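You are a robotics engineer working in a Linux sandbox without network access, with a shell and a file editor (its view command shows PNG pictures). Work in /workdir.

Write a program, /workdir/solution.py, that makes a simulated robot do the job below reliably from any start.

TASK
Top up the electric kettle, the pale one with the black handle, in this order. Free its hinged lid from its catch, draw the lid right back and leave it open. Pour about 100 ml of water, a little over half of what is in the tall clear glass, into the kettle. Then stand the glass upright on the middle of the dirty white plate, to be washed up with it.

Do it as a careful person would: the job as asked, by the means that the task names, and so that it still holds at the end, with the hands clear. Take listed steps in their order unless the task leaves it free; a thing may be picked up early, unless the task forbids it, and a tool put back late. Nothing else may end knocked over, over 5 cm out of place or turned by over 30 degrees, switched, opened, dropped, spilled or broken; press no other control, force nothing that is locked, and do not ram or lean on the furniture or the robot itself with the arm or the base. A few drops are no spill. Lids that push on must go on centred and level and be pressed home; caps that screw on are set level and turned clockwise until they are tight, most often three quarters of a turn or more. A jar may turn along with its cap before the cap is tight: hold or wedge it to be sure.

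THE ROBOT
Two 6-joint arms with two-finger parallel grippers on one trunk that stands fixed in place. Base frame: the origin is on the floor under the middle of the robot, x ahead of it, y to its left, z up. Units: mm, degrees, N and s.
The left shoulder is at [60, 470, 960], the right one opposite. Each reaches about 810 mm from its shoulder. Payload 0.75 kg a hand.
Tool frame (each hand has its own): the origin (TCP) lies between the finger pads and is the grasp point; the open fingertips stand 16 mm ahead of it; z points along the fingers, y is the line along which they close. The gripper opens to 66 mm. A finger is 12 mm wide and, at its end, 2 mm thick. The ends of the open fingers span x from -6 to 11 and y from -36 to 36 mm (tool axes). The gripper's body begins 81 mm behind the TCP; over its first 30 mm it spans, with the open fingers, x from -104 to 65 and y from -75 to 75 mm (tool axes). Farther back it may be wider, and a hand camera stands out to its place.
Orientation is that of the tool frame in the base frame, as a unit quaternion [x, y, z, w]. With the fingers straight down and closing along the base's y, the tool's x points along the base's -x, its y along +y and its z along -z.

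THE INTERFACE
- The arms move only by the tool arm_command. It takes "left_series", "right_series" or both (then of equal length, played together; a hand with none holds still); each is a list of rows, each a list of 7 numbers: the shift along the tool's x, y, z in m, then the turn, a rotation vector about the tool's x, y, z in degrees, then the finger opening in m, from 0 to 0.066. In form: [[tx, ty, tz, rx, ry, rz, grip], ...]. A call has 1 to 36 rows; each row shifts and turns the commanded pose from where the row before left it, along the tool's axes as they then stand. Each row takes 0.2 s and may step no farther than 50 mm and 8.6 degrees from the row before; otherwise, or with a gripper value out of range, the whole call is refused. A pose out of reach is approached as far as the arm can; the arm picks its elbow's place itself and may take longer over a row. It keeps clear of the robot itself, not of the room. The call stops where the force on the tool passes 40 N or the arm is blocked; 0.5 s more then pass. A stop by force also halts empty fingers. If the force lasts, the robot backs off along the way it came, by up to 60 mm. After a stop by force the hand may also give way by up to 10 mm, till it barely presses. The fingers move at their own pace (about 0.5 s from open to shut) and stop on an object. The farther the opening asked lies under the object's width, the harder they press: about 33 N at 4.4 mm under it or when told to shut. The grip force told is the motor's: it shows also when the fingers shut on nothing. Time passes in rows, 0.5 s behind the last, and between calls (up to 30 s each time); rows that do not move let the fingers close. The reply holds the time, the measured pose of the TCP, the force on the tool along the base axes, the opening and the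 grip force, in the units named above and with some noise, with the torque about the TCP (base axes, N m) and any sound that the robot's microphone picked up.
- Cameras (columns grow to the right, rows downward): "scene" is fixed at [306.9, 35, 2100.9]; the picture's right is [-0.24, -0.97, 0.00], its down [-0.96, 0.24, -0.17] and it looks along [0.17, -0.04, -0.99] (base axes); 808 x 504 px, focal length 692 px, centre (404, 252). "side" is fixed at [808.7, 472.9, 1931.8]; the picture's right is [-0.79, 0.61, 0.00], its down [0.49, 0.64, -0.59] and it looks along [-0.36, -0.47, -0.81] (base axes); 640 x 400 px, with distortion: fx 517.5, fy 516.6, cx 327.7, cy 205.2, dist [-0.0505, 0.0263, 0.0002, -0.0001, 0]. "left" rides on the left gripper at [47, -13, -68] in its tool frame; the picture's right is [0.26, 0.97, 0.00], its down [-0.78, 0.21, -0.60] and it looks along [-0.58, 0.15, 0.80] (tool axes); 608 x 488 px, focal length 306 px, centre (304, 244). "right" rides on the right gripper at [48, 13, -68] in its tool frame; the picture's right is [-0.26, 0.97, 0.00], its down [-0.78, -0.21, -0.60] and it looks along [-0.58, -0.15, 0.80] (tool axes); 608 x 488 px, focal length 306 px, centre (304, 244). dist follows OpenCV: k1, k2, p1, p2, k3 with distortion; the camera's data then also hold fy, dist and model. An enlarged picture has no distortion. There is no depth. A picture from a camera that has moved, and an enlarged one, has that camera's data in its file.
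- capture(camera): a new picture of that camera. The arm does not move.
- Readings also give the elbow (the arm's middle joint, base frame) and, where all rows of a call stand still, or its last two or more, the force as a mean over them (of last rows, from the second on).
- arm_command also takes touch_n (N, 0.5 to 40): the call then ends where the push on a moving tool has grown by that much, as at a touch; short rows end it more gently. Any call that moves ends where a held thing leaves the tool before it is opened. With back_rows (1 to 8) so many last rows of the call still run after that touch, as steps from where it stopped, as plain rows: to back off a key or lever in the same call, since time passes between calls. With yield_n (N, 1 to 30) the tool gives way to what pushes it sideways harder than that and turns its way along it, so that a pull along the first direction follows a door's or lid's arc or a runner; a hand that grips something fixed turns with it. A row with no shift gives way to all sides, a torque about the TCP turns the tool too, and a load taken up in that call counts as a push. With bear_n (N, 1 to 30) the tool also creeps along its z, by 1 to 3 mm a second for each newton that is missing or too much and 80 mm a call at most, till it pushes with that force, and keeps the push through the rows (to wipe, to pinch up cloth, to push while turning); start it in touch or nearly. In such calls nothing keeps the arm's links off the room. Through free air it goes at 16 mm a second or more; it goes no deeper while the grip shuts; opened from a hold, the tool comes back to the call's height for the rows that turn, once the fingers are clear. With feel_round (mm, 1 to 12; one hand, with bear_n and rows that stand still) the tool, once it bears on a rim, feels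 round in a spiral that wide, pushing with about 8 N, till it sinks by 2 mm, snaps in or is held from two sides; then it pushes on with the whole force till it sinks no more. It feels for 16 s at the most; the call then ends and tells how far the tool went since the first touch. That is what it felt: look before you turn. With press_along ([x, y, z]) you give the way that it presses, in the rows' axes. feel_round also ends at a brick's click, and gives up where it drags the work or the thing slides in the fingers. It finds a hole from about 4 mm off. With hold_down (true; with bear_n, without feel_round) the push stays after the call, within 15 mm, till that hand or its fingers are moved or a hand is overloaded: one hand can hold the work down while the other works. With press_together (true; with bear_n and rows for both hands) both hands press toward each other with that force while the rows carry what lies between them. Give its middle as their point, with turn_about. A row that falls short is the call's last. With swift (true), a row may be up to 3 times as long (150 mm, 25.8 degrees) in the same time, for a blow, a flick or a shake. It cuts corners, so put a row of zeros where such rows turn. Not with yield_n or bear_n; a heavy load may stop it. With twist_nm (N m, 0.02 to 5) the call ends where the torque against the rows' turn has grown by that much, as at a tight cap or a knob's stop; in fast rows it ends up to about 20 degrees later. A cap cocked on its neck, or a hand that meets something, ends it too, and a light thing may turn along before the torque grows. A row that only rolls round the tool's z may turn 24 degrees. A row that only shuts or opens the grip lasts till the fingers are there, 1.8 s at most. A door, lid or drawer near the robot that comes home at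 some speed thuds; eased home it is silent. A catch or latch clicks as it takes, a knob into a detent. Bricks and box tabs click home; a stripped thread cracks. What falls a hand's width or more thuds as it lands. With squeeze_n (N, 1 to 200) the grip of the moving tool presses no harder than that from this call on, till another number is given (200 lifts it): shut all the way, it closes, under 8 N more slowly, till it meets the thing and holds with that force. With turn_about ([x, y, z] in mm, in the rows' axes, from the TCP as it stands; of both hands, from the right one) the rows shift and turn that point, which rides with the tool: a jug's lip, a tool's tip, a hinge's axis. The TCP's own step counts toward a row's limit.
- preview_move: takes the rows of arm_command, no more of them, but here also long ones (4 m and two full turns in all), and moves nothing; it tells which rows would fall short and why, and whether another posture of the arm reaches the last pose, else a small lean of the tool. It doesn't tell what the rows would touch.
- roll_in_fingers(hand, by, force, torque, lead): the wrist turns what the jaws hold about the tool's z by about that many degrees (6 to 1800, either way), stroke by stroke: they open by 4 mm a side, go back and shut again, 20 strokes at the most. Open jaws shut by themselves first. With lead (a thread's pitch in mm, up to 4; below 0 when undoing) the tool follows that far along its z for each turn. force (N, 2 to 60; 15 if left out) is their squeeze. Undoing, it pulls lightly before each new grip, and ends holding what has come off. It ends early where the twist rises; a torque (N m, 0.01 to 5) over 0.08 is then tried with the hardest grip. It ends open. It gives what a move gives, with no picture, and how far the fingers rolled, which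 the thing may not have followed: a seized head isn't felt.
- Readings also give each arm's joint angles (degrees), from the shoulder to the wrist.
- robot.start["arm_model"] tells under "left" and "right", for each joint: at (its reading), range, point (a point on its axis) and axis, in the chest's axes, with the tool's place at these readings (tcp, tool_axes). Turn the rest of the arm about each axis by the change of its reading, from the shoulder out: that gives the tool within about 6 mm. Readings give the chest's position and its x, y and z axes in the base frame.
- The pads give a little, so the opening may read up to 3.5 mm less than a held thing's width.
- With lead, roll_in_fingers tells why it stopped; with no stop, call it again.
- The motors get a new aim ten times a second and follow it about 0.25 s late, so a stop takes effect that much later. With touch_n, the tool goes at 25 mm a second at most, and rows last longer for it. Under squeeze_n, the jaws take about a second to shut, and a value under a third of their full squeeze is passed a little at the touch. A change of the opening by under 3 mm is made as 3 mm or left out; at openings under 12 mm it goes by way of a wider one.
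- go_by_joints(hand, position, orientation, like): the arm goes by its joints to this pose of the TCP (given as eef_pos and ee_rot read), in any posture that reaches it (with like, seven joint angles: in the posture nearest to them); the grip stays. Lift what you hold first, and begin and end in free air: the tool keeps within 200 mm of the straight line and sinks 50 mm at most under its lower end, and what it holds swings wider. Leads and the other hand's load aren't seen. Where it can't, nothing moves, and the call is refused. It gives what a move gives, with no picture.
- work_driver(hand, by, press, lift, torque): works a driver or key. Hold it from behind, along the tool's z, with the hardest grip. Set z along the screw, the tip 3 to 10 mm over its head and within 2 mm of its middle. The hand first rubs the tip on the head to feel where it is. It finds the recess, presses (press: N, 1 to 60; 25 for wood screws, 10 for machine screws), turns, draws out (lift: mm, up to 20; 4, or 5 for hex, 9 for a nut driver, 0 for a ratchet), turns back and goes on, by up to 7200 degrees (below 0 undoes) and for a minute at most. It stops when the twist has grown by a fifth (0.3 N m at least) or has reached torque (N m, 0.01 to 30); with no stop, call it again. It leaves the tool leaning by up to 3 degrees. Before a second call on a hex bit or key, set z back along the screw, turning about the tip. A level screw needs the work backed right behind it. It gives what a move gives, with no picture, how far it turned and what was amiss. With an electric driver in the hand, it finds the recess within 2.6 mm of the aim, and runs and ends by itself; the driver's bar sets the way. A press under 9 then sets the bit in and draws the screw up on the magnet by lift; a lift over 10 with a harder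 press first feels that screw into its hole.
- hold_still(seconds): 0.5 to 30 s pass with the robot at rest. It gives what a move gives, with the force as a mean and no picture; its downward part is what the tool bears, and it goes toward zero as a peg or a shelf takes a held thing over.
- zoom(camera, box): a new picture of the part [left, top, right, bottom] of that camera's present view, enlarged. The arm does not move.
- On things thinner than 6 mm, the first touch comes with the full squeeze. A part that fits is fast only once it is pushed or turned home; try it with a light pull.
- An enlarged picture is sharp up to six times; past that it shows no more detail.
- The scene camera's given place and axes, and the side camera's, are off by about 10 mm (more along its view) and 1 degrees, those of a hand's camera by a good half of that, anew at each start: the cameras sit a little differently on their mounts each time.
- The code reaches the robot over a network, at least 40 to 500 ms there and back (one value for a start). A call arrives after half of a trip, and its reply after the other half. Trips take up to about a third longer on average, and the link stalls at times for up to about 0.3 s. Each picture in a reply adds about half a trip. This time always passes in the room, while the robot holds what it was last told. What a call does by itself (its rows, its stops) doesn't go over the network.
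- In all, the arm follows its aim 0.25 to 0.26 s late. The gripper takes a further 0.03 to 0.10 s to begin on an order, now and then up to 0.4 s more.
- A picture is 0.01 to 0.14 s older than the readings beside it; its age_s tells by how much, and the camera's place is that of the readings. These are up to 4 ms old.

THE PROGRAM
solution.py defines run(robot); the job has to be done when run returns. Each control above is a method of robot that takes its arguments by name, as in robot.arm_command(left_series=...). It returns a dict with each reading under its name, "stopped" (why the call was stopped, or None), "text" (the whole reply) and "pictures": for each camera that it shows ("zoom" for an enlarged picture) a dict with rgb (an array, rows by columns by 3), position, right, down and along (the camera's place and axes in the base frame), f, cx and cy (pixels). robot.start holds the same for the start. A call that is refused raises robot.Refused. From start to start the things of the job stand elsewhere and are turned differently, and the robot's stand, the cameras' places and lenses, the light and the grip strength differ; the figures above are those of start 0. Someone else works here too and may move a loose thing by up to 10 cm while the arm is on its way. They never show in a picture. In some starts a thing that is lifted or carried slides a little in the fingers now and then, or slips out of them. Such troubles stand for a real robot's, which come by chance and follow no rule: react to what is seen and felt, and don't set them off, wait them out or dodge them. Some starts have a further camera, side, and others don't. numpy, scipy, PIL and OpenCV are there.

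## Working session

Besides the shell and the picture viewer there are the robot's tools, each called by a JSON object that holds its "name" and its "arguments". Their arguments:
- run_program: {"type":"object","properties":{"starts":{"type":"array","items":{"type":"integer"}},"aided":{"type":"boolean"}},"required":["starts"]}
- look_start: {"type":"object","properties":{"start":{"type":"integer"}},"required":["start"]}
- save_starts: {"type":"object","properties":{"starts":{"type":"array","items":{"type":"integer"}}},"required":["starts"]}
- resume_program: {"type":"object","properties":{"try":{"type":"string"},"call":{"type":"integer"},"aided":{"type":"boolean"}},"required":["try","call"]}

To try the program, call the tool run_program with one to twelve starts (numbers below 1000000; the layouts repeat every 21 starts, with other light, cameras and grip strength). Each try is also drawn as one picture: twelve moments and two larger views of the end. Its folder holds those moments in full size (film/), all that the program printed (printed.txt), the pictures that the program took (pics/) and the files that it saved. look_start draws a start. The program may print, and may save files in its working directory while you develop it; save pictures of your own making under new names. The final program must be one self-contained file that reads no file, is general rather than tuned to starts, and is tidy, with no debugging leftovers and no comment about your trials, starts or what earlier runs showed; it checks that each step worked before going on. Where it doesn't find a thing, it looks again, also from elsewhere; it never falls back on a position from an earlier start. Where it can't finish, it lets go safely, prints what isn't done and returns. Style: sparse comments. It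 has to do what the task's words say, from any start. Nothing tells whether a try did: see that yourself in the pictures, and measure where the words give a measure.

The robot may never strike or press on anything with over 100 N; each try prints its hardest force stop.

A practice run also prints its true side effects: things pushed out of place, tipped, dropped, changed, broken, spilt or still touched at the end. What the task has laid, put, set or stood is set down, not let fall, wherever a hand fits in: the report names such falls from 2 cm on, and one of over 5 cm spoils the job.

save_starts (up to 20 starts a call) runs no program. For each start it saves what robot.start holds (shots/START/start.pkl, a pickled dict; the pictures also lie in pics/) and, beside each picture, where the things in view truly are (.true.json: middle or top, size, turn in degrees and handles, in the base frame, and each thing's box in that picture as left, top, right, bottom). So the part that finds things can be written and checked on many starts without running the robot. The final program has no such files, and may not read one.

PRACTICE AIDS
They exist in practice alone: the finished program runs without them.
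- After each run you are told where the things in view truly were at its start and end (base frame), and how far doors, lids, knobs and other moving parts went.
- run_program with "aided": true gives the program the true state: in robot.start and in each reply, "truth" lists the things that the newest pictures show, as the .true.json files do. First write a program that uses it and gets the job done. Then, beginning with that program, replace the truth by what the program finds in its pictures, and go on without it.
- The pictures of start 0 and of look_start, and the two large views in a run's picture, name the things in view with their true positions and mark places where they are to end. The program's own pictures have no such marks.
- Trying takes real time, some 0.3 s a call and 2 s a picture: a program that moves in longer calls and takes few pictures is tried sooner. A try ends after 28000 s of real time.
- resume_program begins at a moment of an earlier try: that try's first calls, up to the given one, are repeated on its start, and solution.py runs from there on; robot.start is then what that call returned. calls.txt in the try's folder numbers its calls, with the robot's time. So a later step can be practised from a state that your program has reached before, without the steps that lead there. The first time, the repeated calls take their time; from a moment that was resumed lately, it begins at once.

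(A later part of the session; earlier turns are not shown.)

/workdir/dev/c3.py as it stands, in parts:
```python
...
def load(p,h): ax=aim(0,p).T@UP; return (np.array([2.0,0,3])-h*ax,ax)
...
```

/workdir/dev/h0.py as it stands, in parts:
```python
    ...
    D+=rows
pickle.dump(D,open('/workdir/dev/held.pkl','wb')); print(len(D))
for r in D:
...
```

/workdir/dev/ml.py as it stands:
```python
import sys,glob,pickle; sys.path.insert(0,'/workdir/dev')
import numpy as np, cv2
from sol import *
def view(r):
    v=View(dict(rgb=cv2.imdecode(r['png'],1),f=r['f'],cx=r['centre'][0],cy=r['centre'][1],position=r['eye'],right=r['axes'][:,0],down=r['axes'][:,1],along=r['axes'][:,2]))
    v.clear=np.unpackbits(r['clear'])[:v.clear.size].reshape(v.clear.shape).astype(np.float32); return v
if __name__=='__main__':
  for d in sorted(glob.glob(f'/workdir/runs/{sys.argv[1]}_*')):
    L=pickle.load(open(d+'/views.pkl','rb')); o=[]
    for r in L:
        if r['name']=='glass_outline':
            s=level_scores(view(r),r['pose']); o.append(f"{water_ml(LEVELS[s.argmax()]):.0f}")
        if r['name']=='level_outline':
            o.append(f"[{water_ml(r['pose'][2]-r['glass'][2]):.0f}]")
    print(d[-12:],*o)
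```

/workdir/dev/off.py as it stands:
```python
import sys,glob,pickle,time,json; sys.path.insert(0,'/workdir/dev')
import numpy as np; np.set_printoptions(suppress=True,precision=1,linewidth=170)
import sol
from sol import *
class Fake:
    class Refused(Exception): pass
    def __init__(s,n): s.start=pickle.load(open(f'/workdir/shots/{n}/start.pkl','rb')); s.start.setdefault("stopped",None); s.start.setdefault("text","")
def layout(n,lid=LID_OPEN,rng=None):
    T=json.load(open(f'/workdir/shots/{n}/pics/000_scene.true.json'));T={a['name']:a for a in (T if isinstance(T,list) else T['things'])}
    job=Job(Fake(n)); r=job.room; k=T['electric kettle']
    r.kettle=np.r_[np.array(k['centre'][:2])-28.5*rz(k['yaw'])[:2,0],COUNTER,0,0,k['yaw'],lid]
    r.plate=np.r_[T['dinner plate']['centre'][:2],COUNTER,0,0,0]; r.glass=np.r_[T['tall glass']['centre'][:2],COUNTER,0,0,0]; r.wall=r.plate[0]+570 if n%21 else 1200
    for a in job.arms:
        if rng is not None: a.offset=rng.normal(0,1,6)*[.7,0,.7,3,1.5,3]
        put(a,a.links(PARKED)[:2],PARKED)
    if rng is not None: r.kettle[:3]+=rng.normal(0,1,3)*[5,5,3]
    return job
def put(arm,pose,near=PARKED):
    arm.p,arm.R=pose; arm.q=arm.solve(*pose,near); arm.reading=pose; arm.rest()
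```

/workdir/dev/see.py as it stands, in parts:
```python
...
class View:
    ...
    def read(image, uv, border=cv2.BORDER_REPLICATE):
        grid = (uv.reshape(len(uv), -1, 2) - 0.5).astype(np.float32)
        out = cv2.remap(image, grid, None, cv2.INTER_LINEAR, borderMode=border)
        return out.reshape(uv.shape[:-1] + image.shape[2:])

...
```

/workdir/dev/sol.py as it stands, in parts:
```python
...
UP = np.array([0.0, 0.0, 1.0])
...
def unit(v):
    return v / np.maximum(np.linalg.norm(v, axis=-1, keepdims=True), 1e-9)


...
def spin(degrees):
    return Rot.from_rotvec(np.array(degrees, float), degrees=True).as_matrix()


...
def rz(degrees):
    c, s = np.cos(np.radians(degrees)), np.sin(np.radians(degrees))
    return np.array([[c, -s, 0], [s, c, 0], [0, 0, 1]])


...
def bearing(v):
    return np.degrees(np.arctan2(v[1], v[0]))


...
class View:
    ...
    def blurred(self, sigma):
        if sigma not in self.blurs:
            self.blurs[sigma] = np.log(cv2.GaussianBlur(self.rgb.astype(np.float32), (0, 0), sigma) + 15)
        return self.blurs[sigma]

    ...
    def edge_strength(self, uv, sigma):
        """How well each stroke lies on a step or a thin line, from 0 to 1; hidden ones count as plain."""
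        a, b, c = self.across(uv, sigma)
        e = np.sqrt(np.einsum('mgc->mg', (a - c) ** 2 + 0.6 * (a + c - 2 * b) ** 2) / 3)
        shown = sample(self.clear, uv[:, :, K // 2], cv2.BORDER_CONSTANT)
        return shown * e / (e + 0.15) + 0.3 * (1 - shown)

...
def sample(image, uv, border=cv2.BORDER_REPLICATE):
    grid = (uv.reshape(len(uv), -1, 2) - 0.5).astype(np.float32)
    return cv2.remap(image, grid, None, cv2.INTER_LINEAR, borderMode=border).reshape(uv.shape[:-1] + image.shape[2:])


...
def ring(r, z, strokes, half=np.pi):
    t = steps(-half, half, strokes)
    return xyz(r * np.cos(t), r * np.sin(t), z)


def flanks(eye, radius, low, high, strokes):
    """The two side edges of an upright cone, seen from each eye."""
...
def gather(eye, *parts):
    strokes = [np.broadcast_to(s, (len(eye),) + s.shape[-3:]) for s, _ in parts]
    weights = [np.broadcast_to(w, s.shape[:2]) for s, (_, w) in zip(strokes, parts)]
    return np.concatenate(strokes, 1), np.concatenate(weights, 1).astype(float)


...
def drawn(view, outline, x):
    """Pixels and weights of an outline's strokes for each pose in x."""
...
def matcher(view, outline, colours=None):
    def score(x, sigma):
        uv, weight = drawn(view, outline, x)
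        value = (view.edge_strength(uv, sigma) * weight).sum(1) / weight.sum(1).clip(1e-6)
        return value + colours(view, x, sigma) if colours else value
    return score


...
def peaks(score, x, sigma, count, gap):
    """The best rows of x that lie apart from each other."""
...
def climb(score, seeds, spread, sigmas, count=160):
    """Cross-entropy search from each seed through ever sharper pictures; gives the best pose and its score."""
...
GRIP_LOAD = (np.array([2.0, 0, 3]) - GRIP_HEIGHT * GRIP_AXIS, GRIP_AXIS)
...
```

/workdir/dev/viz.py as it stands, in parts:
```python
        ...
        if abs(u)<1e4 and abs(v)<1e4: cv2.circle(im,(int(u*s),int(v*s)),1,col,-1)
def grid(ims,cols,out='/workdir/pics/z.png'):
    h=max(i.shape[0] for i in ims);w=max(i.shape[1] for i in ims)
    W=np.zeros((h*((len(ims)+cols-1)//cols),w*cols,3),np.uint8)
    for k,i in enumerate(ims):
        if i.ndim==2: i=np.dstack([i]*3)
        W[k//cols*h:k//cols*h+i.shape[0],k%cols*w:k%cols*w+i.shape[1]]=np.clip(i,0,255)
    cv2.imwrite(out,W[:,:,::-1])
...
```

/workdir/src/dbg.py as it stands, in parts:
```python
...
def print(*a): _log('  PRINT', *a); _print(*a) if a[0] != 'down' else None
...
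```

```bash
cd /workdir; cat > dev/h1.py <<'E'
from off import *
from ml import view
import sol
D=pickle.load(open('/workdir/dev/held.pkl','rb'))
def grain(v,s1,s2,eps):
    g=v.blurred(s1); gx,gy=(cv2.Sobel(g,cv2.CV_32F,*o,scale=1/8) for o in ((1,0),(0,1)))
    T=cv2.GaussianBlur(np.stack([(gx*gx-gy*gy).mean(-1),(2*gx*gy).mean(-1),(gx*gx+gy*gy).mean(-1)],-1),(0,0),s2)
    return T[...,:2]/(T[...,2:]+eps**2)
def aligned(G,uv,k):
    t=unit(np.gradient(uv,axis=-2)); n=np.stack([t[...,1]**2-t[...,0]**2,-2*t[...,0]*t[...,1]],-1)
    g=sample(G,uv,cv2.BORDER_CONSTANT); m=np.linalg.norm(g,axis=-1)
    return m*(((g*n).sum(-1)/(m+1e-6)).clip(0)**k)
slides=np.arange(-14,90,0.5)
variants={'base':None}
for s1,s2,eps,k in [(0.8,1.2,.003,4),(0.8,1.2,.003,12),(0.8,1.2,.006,12),(1.0,1.5,.002,12),(0.8,1.0,.0015,12),(0.8,1.2,.003,30)]: variants[(s1,s2,eps,k)]=(s1,s2,eps,k)
res={k:[] for k in variants}
for r in D:
    v=view(r); ax=r['ax']; true_foot=r['pose'][:3]-ax*(r['axerr'] if abs(r['axerr'])>4 else 0)
    # rows: absolute slide from the nominal grip
    x=np.c_[true_foot-(slides-r['slide'])[:,None]*ax if abs(r['axerr'])>4 else r['pose'][:3]-(slides-r['slide'])[:,None]*ax,np.tile(r['pose'][3:],(len(slides),1))]
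    near=np.abs(slides-r['slide'])<7
    for name,par in variants.items():
        if par is None:
            uv,w=drawn(v,lambda e,x:gather(e,(ring(30.7,149.2,16),1)),x); s=v.edge_strength(uv,1).mean(1)
        else:
            uv,w=drawn(v,lambda e,x:gather(e,(ring(30.7,149.2,24,1.9)@rz(bearing(-e[0])).T,1)),x)
            s=aligned(grain(v,*par[:3]),uv,par[3]).mean((1,2))
        res[name].append((s[near].max(),s[~near].max(),slides[s.argmax()]-r['slide']))
for k,a in res.items():
    a=np.array(a); m=a[:,0]-a[:,1]
    print(k,'true pct',np.percentile(a[:,0],[1,5,50]).round(2)*100,'false',np.percentile(a[:,1],[50,95,99]).round(2)*100,'wrong',(m<0).sum(),'worst',np.sort(m)[:6]*100,[(D[i]['run'],D[i]['n']) for i in np.argsort(m)[:3]])
E
cd dev; python3 h1.py
```

```text
base true pct [23. 26. 34.] false [27. 34. 38.] wrong 18 worst [-8.4 -6.7 -4.3 -4.1 -3.2 -3.1] [('028_start49', 45), ('025_start56', 42), ('028_start56', 36)]
(0.8, 1.2, 0.003, 4) true pct [29. 34. 45.] false [30. 46. 49.] wrong 18 worst [-19.4 -12.1 -11.5  -7.3  -6.8  -6.6] [('022_start48', 57), ('028_start58', 42), ('022_start56', 76)]
(0.8, 1.2, 0.003, 12) true pct [19. 24. 35.] false [20. 35. 39.] wrong 29 worst [-19.2 -14.2 -13.5  -8.7  -8.5  -8.1] [('022_start48', 57), ('022_start56', 76), ('028_start58', 42)]
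(0.8, 1.2, 0.006, 12) true pct [18. 23. 33.] false [19. 35. 38.] wrong 28 worst [-18.2 -14.3 -13.6  -8.5  -8.4  -7.7] [('022_start48', 57), ('022_start56', 76), ('028_start58', 42)]
(1.0, 1.5, 0.002, 12) true pct [19. 23. 33.] false [21. 37. 40.] wrong 33 worst [-23.2 -17.1 -15.9 -13.3  -8.4  -7.7] [('022_start48', 57), ('028_start58', 42), ('022_start56', 76)]
(0.8, 1.0, 0.0015, 12) true pct [20. 25. 35.] false [21. 36. 38.] wrong 19 worst [-16.8 -11.5 -10.7  -8.8  -7.8  -7. ] [('022_start48', 57), ('022_start56', 76), ('028_start58', 42)]
(0.8, 1.2, 0.003, 30) true pct [13. 17. 25.] false [14. 27. 30.] wrong 31 worst [-17.1 -11.6 -11.2  -8.4  -8.3  -6.9] [('022_start48', 57), ('028_start58', 42), ('022_start56', 76)]
```

```bash
cd /workdir; cat > dev/h2.py <<'E'
from off import *
from ml import view
D=pickle.load(open('/workdir/dev/held.pkl','rb'))
want=[a.split(':') for a in sys.argv[1:]]; ims=[]
for run,n in want:
    r=next(r for r in D if r['run'].endswith(run) and r['n']==int(n)); v=view(r); im=v.rgb[:260,100:440].copy()
    g=np.log(im.astype(np.float32)+15).mean(-1); g=cv2.GaussianBlur(g,(0,0),0.7)-cv2.GaussianBlur(g,(0,0),3)
    hp=np.repeat((128+g*1500).clip(0,255).astype(np.uint8)[...,None],3,2)
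    im=cv2.resize(np.concatenate([im,hp],0),None,fx=1.4,fy=1.4,interpolation=cv2.INTER_CUBIC)
    x=np.r_[r['pose'][:3]-r['ax']*(r['axerr'] if abs(r['axerr'])>4 else 0),r['pose'][3:]]
    uv,_=drawn(v,lambda e,x:gather(e,(ring(30.7,149.2,8),1)),x[None])
    for u in uv.reshape(-1,2)[::2]: cv2.circle(im,tuple(((u-[100,0])*1.4).astype(int)),1,(0,255,0),-1) if 0<u[1]<260 else 0
    cv2.putText(im,f'{run}:{n}',(4,16),0,.55,(255,255,0),2); ims.append(im)
c=3; ims+=[ims[0]*0]*(-len(ims)%c)
cv2.imwrite('/workdir/pics/z.png',np.concatenate([np.concatenate(ims[i:i+c],1) for i in range(0,len(ims),c)],0)[...,::-1])
E
cd dev; python3 h2.py 022_start48:57 028_start58:42 022_start56:76 028_start49:45 025_start56:42 028_start56:36
```

```text
(no output)
```

View /workdir/pics/z.png

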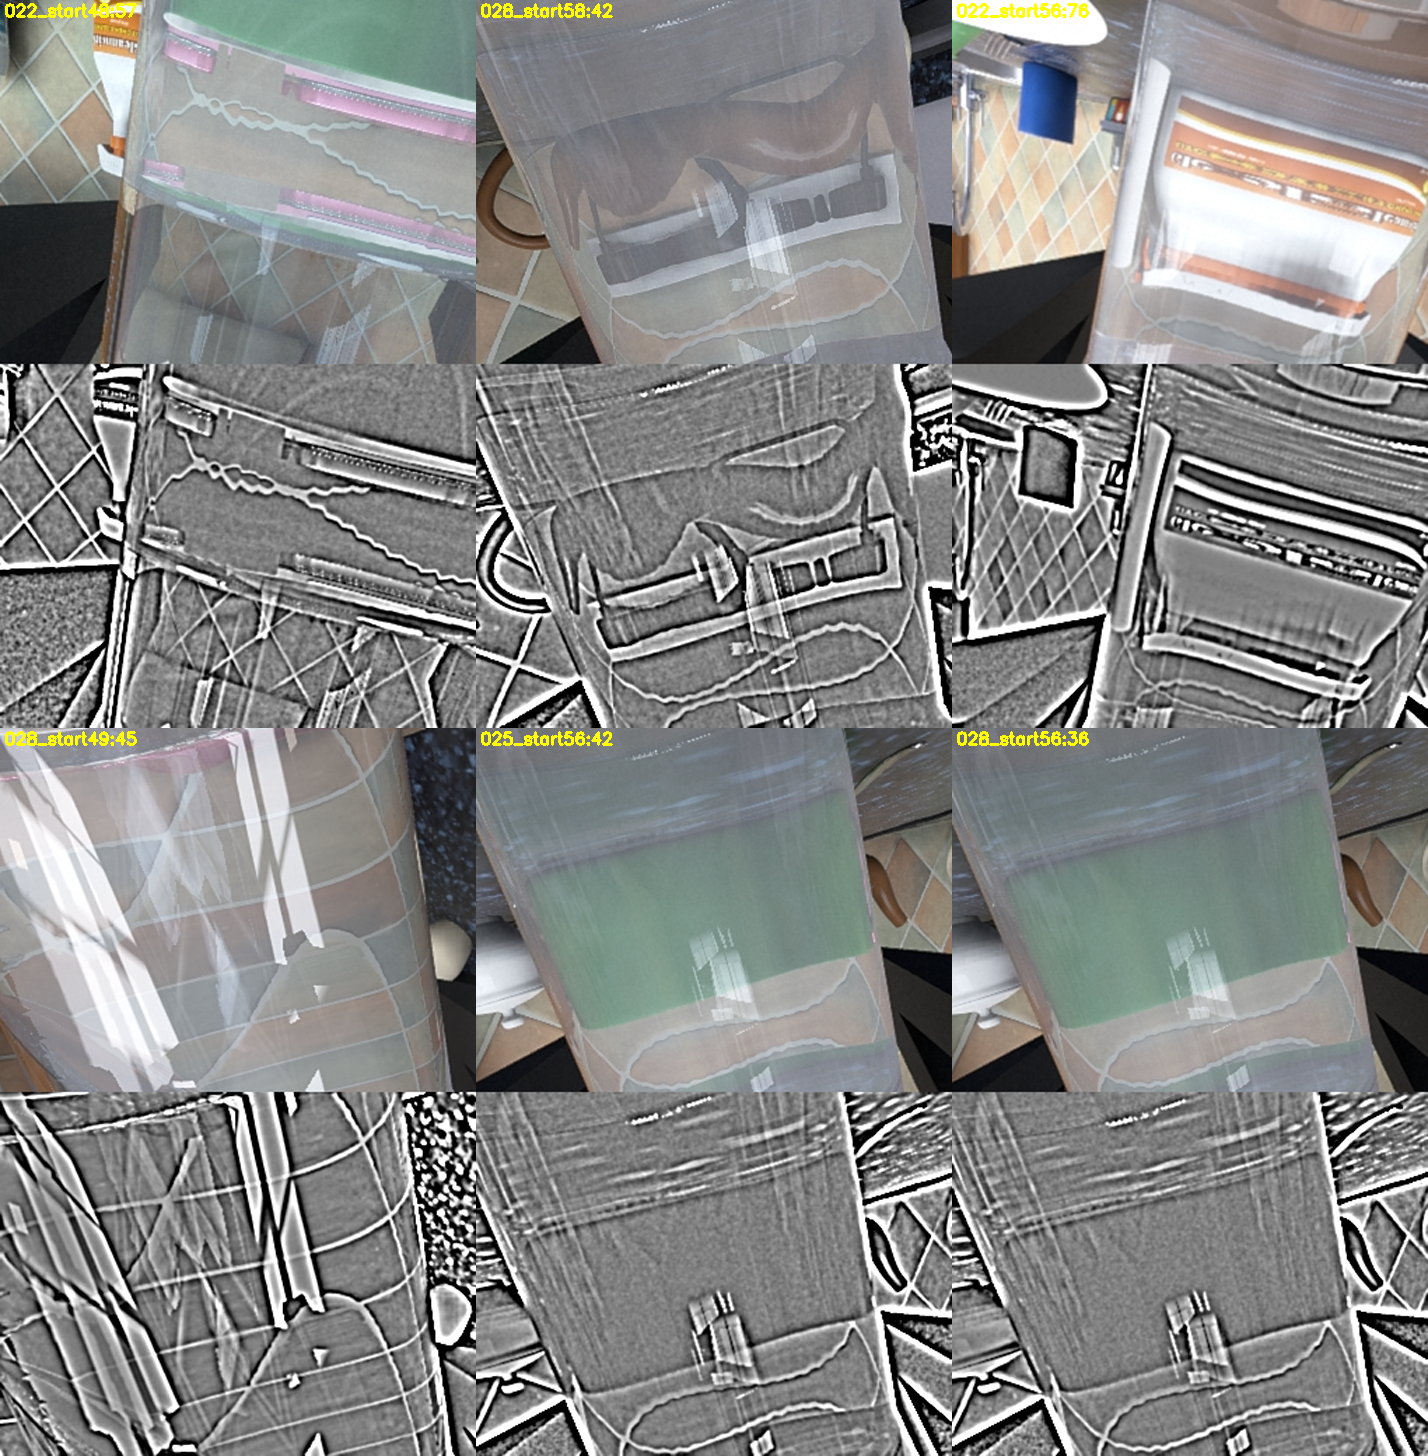

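```bash
cd /workdir/dev; sed -i 's/im=v.rgb\[:260,100:440\].copy()/im=v.rgb[::-1,::-1][:230,130:470].copy()/; s/for u in uv.reshape(-1,2)\[::2\]: cv2.circle(im,tuple(((u-\[100,0\])\*1.4).astype(int)),1,(0,255,0),-1) if 0<u\[1\]<260/for u in [608,488]-uv.reshape(-1,2)[::2]: cv2.circle(im,tuple(((u-[130,0])*1.4).astype(int)),1,(0,255,0),-1) if 0<u[1]<230/' h2.py; python3 h2.py 022_start48:57 028_start58:42 022_start56:76 028_start49:45 025_start56:42 028_start56:36
```

```text
(no output)
```

View /workdir/pics/z.png

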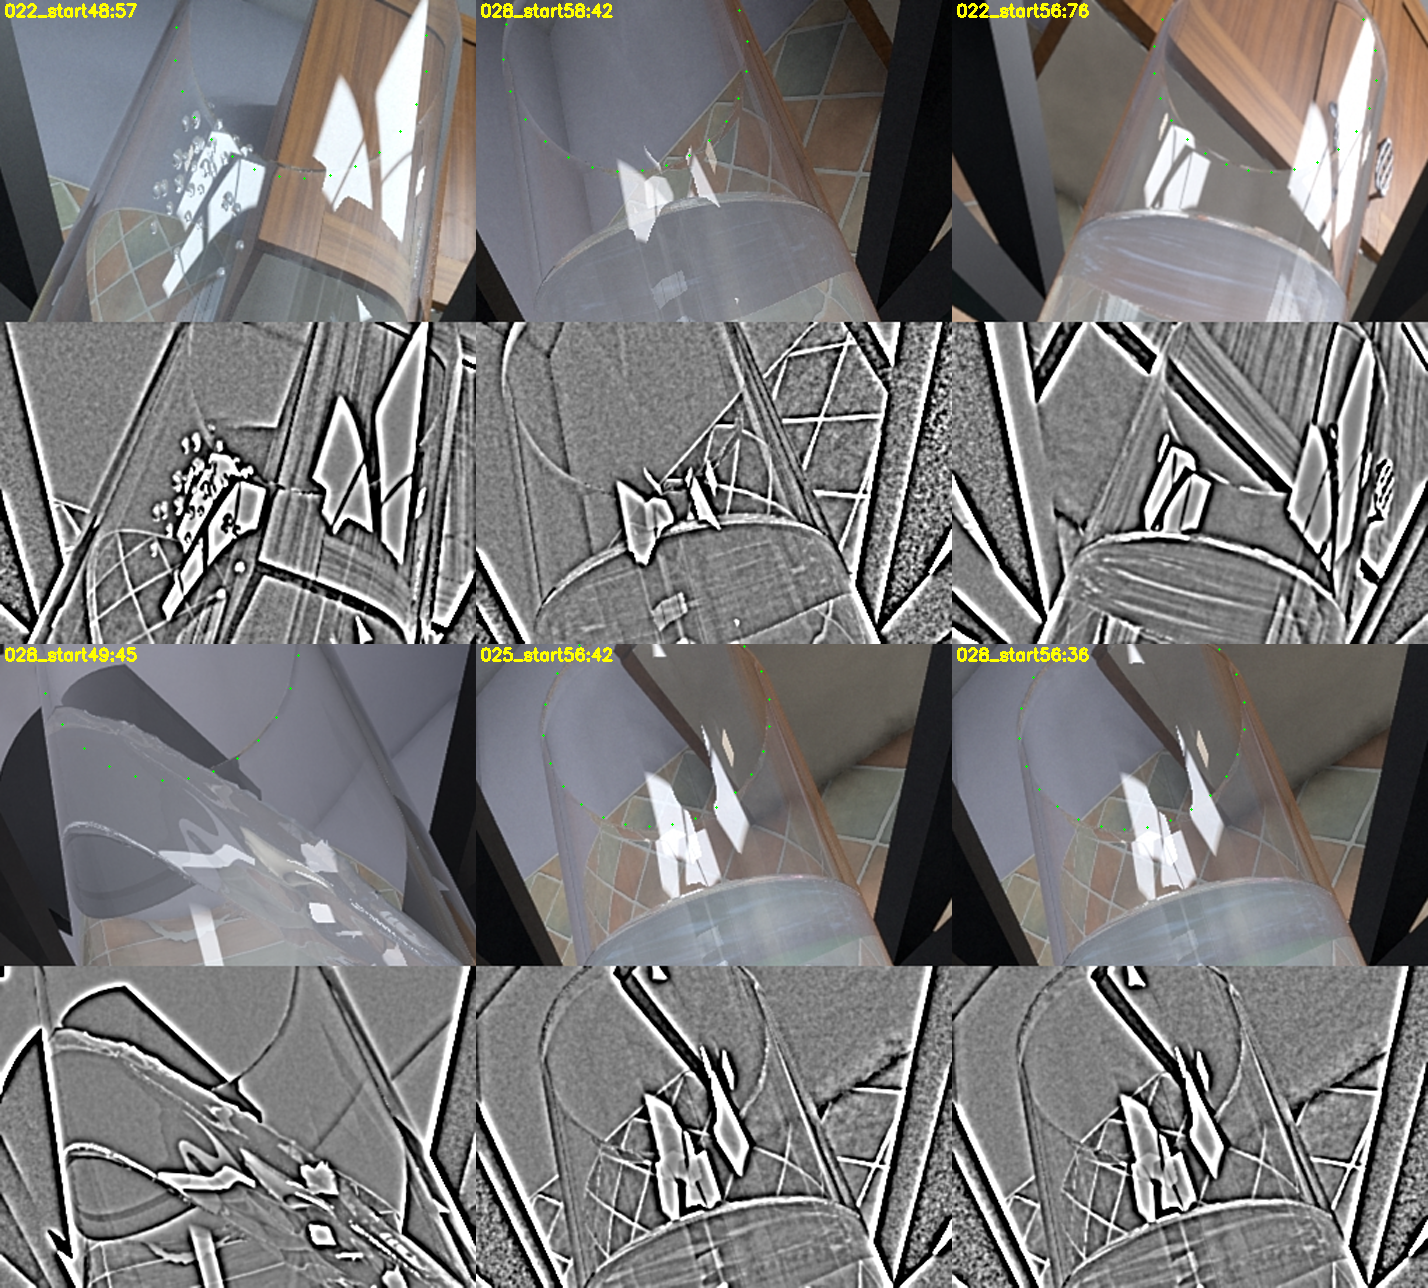

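```bash
cd /workdir/dev; cat > h3.py <<'E'
from off import *
from ml import view
import sol
D=pickle.load(open('/workdir/dev/held.pkl','rb'))
def grain(v,s1=0.8,s2=1.0,eps=.002):
    g=v.blurred(s1); gx,gy=(cv2.Sobel(g,cv2.CV_32F,*o,scale=1/8) for o in ((1,0),(0,1)))
    T=cv2.GaussianBlur(np.stack([(gx*gx-gy*gy).mean(-1),(2*gx*gy).mean(-1),(gx*gx+gy*gy).mean(-1)],-1),(0,0),s2)
    return T[...,:2]/(T[...,2:]+eps**2)
def aligned(G,uv,k):
    t=unit(uv[...,-1:,:]-uv[...,:1,:]); n=np.stack([t[...,1]**2-t[...,0]**2,-2*t[...,0]*t[...,1]],-1)
    g=sample(G,uv,cv2.BORDER_CONSTANT)
    return (g*n).sum(-1).clip(0)**k
W,KK,PR=map(float,sys.argv[1:4])
def fit(view, near, grip, between):
    G=grain(view)
    def extra(view,x,sigma):
        uv,_=drawn(view,lambda e,x:gather(e,(ring(30.7,149.2,24,1.9)@rz(bearing(-e[0])).T,1)),x)
        return W*aligned(G,uv,KK).mean((1,2))
    score, axis = matcher(view, held_outline, extra if W else None), spin(near[3:]) @ UP
    between = unit(between - axis * (between @ axis))
    frame = np.array([axis, between, np.cross(axis, between)])
    def poses(x):
        turn = x[:, 3:] @ frame[1:]
        return np.c_[grip + np.einsum('mij,mj->mi', spin(turn), near[:3] - grip + x[:, :3] @ frame), near[3:] + turn]
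    def likely(x, sigma):
        return score(poses(x), sigma) - 0.003 * np.log1p((x / [4, 1, 4, 1.5, 1]) ** 2)@[PR,1,1,1,1]
    grid = np.array(list(itertools.product(np.arange(-70, 12, 1.5), [0], range(-9, 10, 3), range(-12, 13, 4), [0])))
    seeds = [np.zeros(5)] + peaks(likely, grid, 2, 6, 5)
    fits=[climb(likely, [s], [1.5, 0.7, 2, 2, 0.7], (2, 1.3, 1)) for s in seeds]
    return [(poses(x[None])[0],v) for x,v in fits]
out=[];t0=time.time()
for i,r in enumerate(D):
    if not(abs(r['axerr'])>4 or abs(r['slide'])>7 or r['ttilt']>20 or i%4==0): continue
    v=view(r); R=r['R']; axis=R@GRIP_LOAD[1]; lean=unit(np.cross(UP,axis))*np.degrees(np.arccos(axis[2].clip(-1,1)))
    foot=r['p']+R@GRIP_LOAD[0]-axis*(30 if r['slide']>70 else 0)
    fits=fit(v,np.r_[foot,lean],r['p'],R[:,1])
    e=np.array([((p[:3]+75*spin(p[3:])@UP-r['true']-r['bias'])@r['ax'],val) for p,val in fits])
    ok=np.abs(e[:,0])<9
    out.append((r['run'],r['n'],r['slide'],r['ttilt'],e[e[:,1].argmax(),0],(e[ok,1].max() if ok.any() else 0)-(e[~ok,1].max() if (~ok).any() else 0)))
print(sys.argv[1:],len(out),f'{time.time()-t0:.0f}s','rms',np.sqrt(np.mean([min(o[4]**2,100) for o in out])).round(2))
for o in sorted(out,key=lambda o:o[5])[:7]: print('   %s #%d slide %.0f tilt %d err %.1f margin %.3f'%o)
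E
export OMP_NUM_THREADS=1; (python3 h3.py 0 4 1 > /tmp/a.txt; python3 h3.py 0.3 6 2 >> /tmp/a.txt) & python3 h3.py 0.15 6 1; python3 h3.py 0.3 6 1; wait; cat /tmp/a.txt
```

```text
['0.15', '6', '1'] 129 171s rms 2.84
   022_start56 #53 slide 1 tilt 0 err -68.3 margin -0.019
   022_start52 #44 slide -1 tilt 1 err -68.7 margin -0.012
   025_start56 #42 slide 0 tilt 0 err -68.4 margin -0.011
   028_start49 #45 slide 1 tilt 59 err 3.7 margin 0.004
   022_start56 #93 slide 1 tilt 1 err -1.1 margin 0.005
   /021_start7 #63 slide 10 tilt 1 err 1.7 margin 0.006
   028_start43 #42 slide 1 tilt 1 err 0.0 margin 0.011
['0.3', '6', '1'] 129 206s rms 3.28
   022_start56 #53 slide 1 tilt 0 err -68.3 margin -0.058
   025_start56 #42 slide 0 tilt 0 err -68.5 margin -0.051
   022_start52 #44 slide -1 tilt 1 err -68.8 margin -0.048
   028_start43 #42 slide 1 tilt 1 err -68.5 margin -0.019
   022_start56 #93 slide 1 tilt 1 err 12.3 margin -0.002
   028_start58 #39 slide 0 tilt 1 err 2.0 margin 0.004
   /021_start7 #63 slide 10 tilt 1 err 1.6 margin 0.005
['0', '4', '1'] 129 143s rms 2.15
   022_start48 #49 slide 1 tilt 0 err -0.0 margin 0.001
   028_start49 #45 slide 1 tilt 59 err 3.7 margin 0.002
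   /021_start7 #63 slide 10 tilt 1 err 1.7 margin 0.002
   028_start49 #68 slide 2 tilt 0 err 0.4 margin 0.006
   028_start49 #50 slide 2 tilt 1 err 0.3 margin 0.008
   022_start52 #69 slide 1 tilt 71 err 6.1 margin 0.009
   025_start56 #73 slide 7 tilt 69 err 4.0 margin 0.010
['0.3', '6', '2'] 129 189s rms 3.17
   022_start56 #53 slide 1 tilt 0 err -68.3 margin -0.040
   022_start52 #44 slide -1 tilt 1 err -68.8 margin -0.034
   025_start56 #42 slide 0 tilt 0 err -68.5 margin -0.034
   028_start43 #42 slide 1 tilt 1 err -67.0 margin -0.001
   /021_start7 #63 slide 10 tilt 1 err 2.0 margin 0.001
   025_start56 #73 slide 7 tilt 69 err 4.0 margin 0.012
   028_start49 #45 slide 1 tilt 59 err 3.7 margin 0.018
```

```bash
cd /workdir/dev; python3 - <<'E'
s=open('h3.py').read()
s=s.replace("W,KK,PR=map(float,sys.argv[1:4])","W,KK,PR,AB=map(float,sys.argv[1:5])")
s=s.replace("        return W*aligned(G,uv,KK).mean((1,2))","""        above,_=drawn(view,lambda e,x:gather(e,flanks(e,glass_radius,160,205,3)),x)
        return W*aligned(G,uv,KK).mean((1,2))-AB*aligned(G,above,KK).mean((1,2))""")
s=s.replace("extra if W else None","extra")
s=s.replace("e[e[:,1].argmax(),0],(e[ok","e[e[:,1].argmax(),0],e[np.where(ok,-9,e[:,1]).argmax(),0],(e[ok").replace("key=lambda o:o[5]","key=lambda o:o[6]").replace("err %.1f margin","err %.1f rival %.0f margin").replace("or i%4==0)","or i%4==0 or (r['run'][-11:],r['n']) in (('022_start56',53),('022_start52',44)))")
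open('h3.py','w').write(s)
E
export OMP_NUM_THREADS=1; (python3 h3.py 0.15 6 2 0.1 > /tmp/a.txt; python3 h3.py 0.25 6 2 0.2 >> /tmp/a.txt) & python3 h3.py 0.15 6 2 0.2; python3 h3.py 0.0 6 2 0.1; wait; cat /tmp/a.txt
```

```text
['0.15', '6', '2', '0.2'] 129 204s rms 2.8
   028_start45 #69 slide 56 tilt 2 err 59.9 rival 60 margin -0.360
   /021_start7 #63 slide 10 tilt 1 err 10.9 rival 11 margin -0.004
   022_start56 #53 slide 1 tilt 0 err -68.3 rival -68 margin -0.003
   022_start52 #44 slide -1 tilt 1 err 0.8 rival -69 margin 0.005
   025_start56 #42 slide 0 tilt 0 err 0.1 rival -68 margin 0.006
   028_start50 #39 slide 1 tilt 0 err -0.2 rival 14 margin 0.016
   028_start49 #45 slide 1 tilt 59 err 3.7 rival -27 margin 0.016
['0.0', '6', '2', '0.1'] 129 203s rms 2.47
   028_start45 #69 slide 56 tilt 2 err 59.9 rival 60 margin -0.020
   /021_start7 #63 slide 10 tilt 1 err 10.8 rival 11 margin -0.002
   022_start48 #49 slide 1 tilt 0 err -0.0 rival 14 margin 0.006
   028_start57 #62 slide 11 tilt 1 err 1.3 rival 11 margin 0.009
   028_start57 #67 slide 14 tilt 2 err 2.5 rival 18 margin 0.011
   028_start49 #45 slide 1 tilt 59 err 3.7 rival -28 margin 0.014
   028_start50 #39 slide 1 tilt 0 err -0.3 rival 14 margin 0.014
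['0.15', '6', '2', '0.1'] 129 203s rms 2.62
   /021_start7 #63 slide 10 tilt 1 err 10.8 rival 11 margin -0.004
   022_start56 #53 slide 1 tilt 0 err -68.3 rival -68 margin -0.003
   022_start52 #44 slide -1 tilt 1 err 0.8 rival -69 margin 0.005
   025_start56 #42 slide 0 tilt 0 err 0.1 rival -68 margin 0.006
   028_start45 #69 slide 56 tilt 2 err -0.0 rival 60 margin 0.011
   025_start56 #73 slide 7 tilt 69 err 4.0 rival 11 margin 0.015
   028_start49 #45 slide 1 tilt 59 err 3.7 rival -27 margin 0.016
['0.25', '6', '2', '0.2'] 129 195s rms 3.12
   028_start45 #69 slide 56 tilt 2 err 59.9 rival 60 margin -0.371
   022_start56 #53 slide 1 tilt 0 err -68.3 rival -68 margin -0.028
   022_start52 #44 slide -1 tilt 1 err -68.8 rival -69 margin -0.022
   025_start56 #42 slide 0 tilt 0 err -68.5 rival -68 margin -0.021
   /021_start7 #63 slide 10 tilt 1 err 11.0 rival 11 margin -0.005
   028_start43 #42 slide 1 tilt 1 err 0.0 rival -67 margin 0.009
   025_start56 #73 slide 7 tilt 69 err 4.0 rival 11 margin 0.014
```

```bash
cd /workdir; python3 dev/show.py s=0.8 c=3 028_start45 64 69 67; cp pics/z.png pics/y.png; python3 dev/show.py s=0.8 c=3 022_start56 53 39 42; python3 -c "
import cv2,numpy as np
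a,b=cv2.imread('pics/y.png'),cv2.imread('pics/z.png'); w=min(a.shape[1],b.shape[1]); cv2.imwrite('pics/z.png',np.concatenate([a[:,:w],b[:,:w]]))"
```

```text
(no output)
```

View /workdir/pics/z.png

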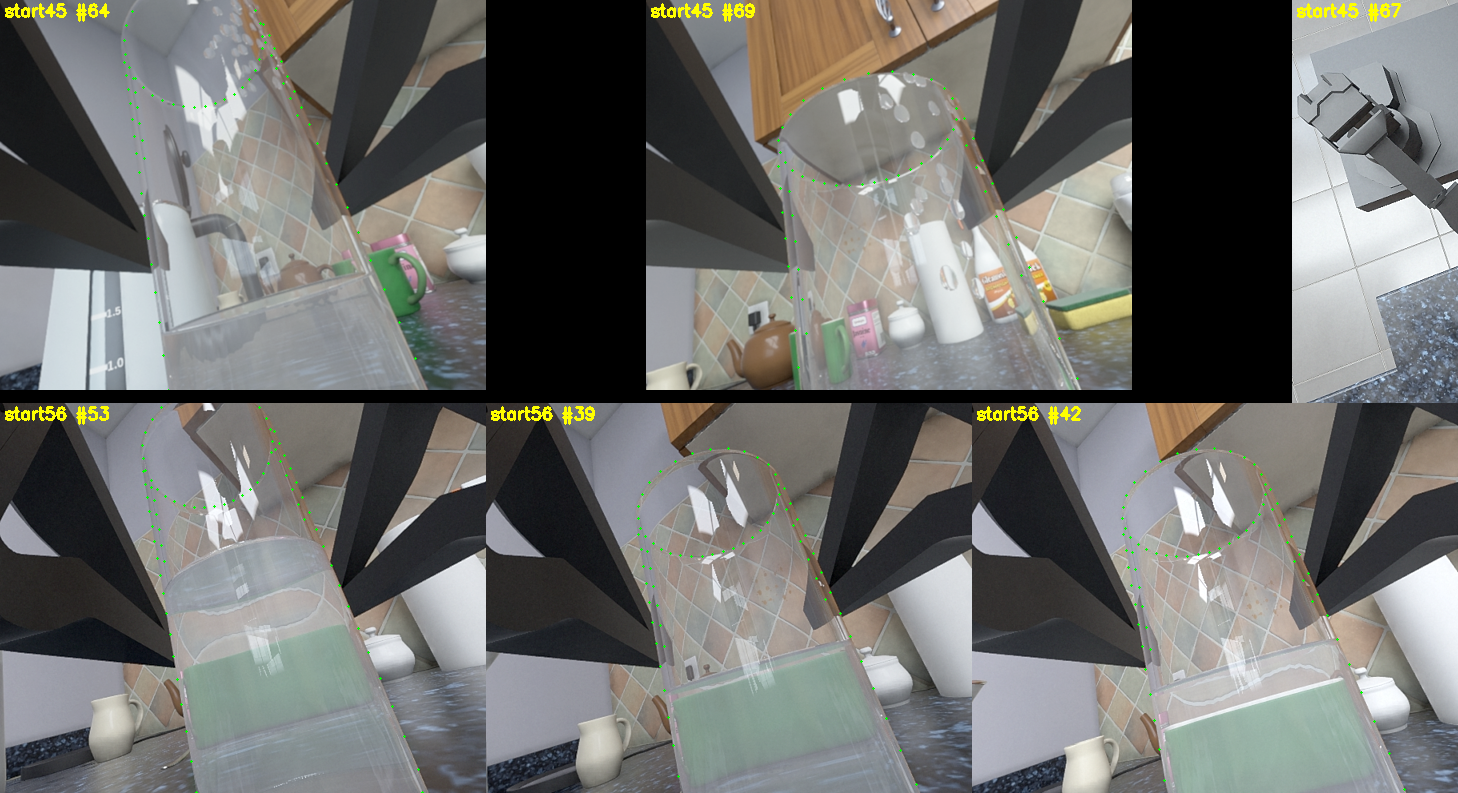

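```bash
cd /workdir/dev; python3 - <<'E'
s=open('h3.py').read()
s=s.replace("""        above,_=drawn(view,lambda e,x:gather(e,flanks(e,glass_radius,160,205,3)),x)
        return W*aligned(G,uv,KK).mean((1,2))-AB*aligned(G,above,KK).mean((1,2))""","        return W*aligned(G,uv,KK).mean((1,2))")
s=s.replace("@[PR,1,1,1,1]","@[PR,1,1,1,1] - (x[:,0]<-AB)").replace("np.arange(-70, 12, 1.5)","np.arange(-60, 12, 1.5)")
s=s.replace("print(sys.argv[1:]","print('real',[round(o[6]*1000) for o in out if o[2]>20],sys.argv[1:]")
open('h3.py','w').write(s)
E
export OMP_NUM_THREADS=1; (python3 h3.py 0.15 6 2 61 > /tmp/a.txt; python3 h3.py 0.25 6 2 61 >> /tmp/a.txt) & python3 h3.py 0.0 6 2 61; python3 h3.py 0.15 6 1.5 61; wait; cat /tmp/a.txt
```

```text
real [73, 81, 0, 57, 42, 71, 51, 35, 42] ['0.0', '6', '2', '61'] 129 174s rms 2.3
   /021_start7 #63 slide 10 tilt 1 err 10.7 rival 11 margin -0.004
   028_start45 #69 slide 56 tilt 2 err 0.1 rival 60 margin 0.000
   022_start48 #49 slide 1 tilt 0 err -0.0 rival 14 margin 0.005
   028_start57 #62 slide 11 tilt 1 err 1.3 rival 11 margin 0.008
   028_start57 #67 slide 14 tilt 2 err 2.5 rival 14 margin 0.010
   028_start49 #68 slide 2 tilt 0 err 3.1 rival -15 margin 0.013
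   028_start49 #45 slide 1 tilt 59 err 3.8 rival -28 margin 0.013
real [114, 136, 53, 105, 77, 112, 156, 99, 66] ['0.15', '6', '1.5', '61'] 129 163s rms 2.28
   /021_start7 #63 slide 10 tilt 1 err 1.9 rival 11 margin 0.004
   028_start49 #45 slide 1 tilt 59 err 3.7 rival -27 margin 0.009
   022_start56 #73 slide 2 tilt 1 err -0.1 rival 15 margin 0.013
   022_start52 #69 slide 1 tilt 71 err 5.9 rival 10 margin 0.013
   025_start56 #73 slide 7 tilt 69 err 4.0 rival 11 margin 0.014
   028_start46 #39 slide 1 tilt 0 err -0.3 rival 12 margin 0.018
   025_start60 #57 slide 7 tilt 2 err -0.6 rival 10 margin 0.019
real [108, 130, 46, 99, 71, 106, 148, 65, 47] ['0.15', '6', '2', '61'] 129 178s rms 2.32
   /021_start7 #63 slide 10 tilt 1 err 2.0 rival 11 margin 0.002
   022_start52 #69 slide 1 tilt 71 err 5.9 rival 10 margin 0.014
   028_start49 #45 slide 1 tilt 59 err 3.7 rival -27 margin 0.014
   025_start56 #73 slide 7 tilt 69 err 4.0 rival 11 margin 0.015
   025_start60 #57 slide 7 tilt 2 err -0.6 rival 10 margin 0.017
   028_start46 #39 slide 1 tilt 0 err -0.3 rival 12 margin 0.021
   022_start48 #49 slide 1 tilt 0 err 0.0 rival 14 margin 0.023
real [139, 169, 70, 129, 97, 140, 178, 117, 48] ['0.25', '6', '2', '61'] 129 160s rms 2.55
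   /021_start7 #63 slide 10 tilt 1 err 1.8 rival 11 margin 0.001
   022_start52 #69 slide 1 tilt 71 err 7.2 rival 10 margin 0.010
   025_start56 #73 slide 7 tilt 69 err 4.0 rival 11 margin 0.013
   028_start49 #45 slide 1 tilt 59 err 3.7 rival -27 margin 0.016
   028_start46 #39 slide 1 tilt 0 err -0.3 rival 12 margin 0.020
   028_start57 #72 slide 15 tilt 0 err 4.5 rival 10 margin 0.026
   022_start52 #44 slide -1 tilt 1 err 0.9 rival -62 margin 0.030
```

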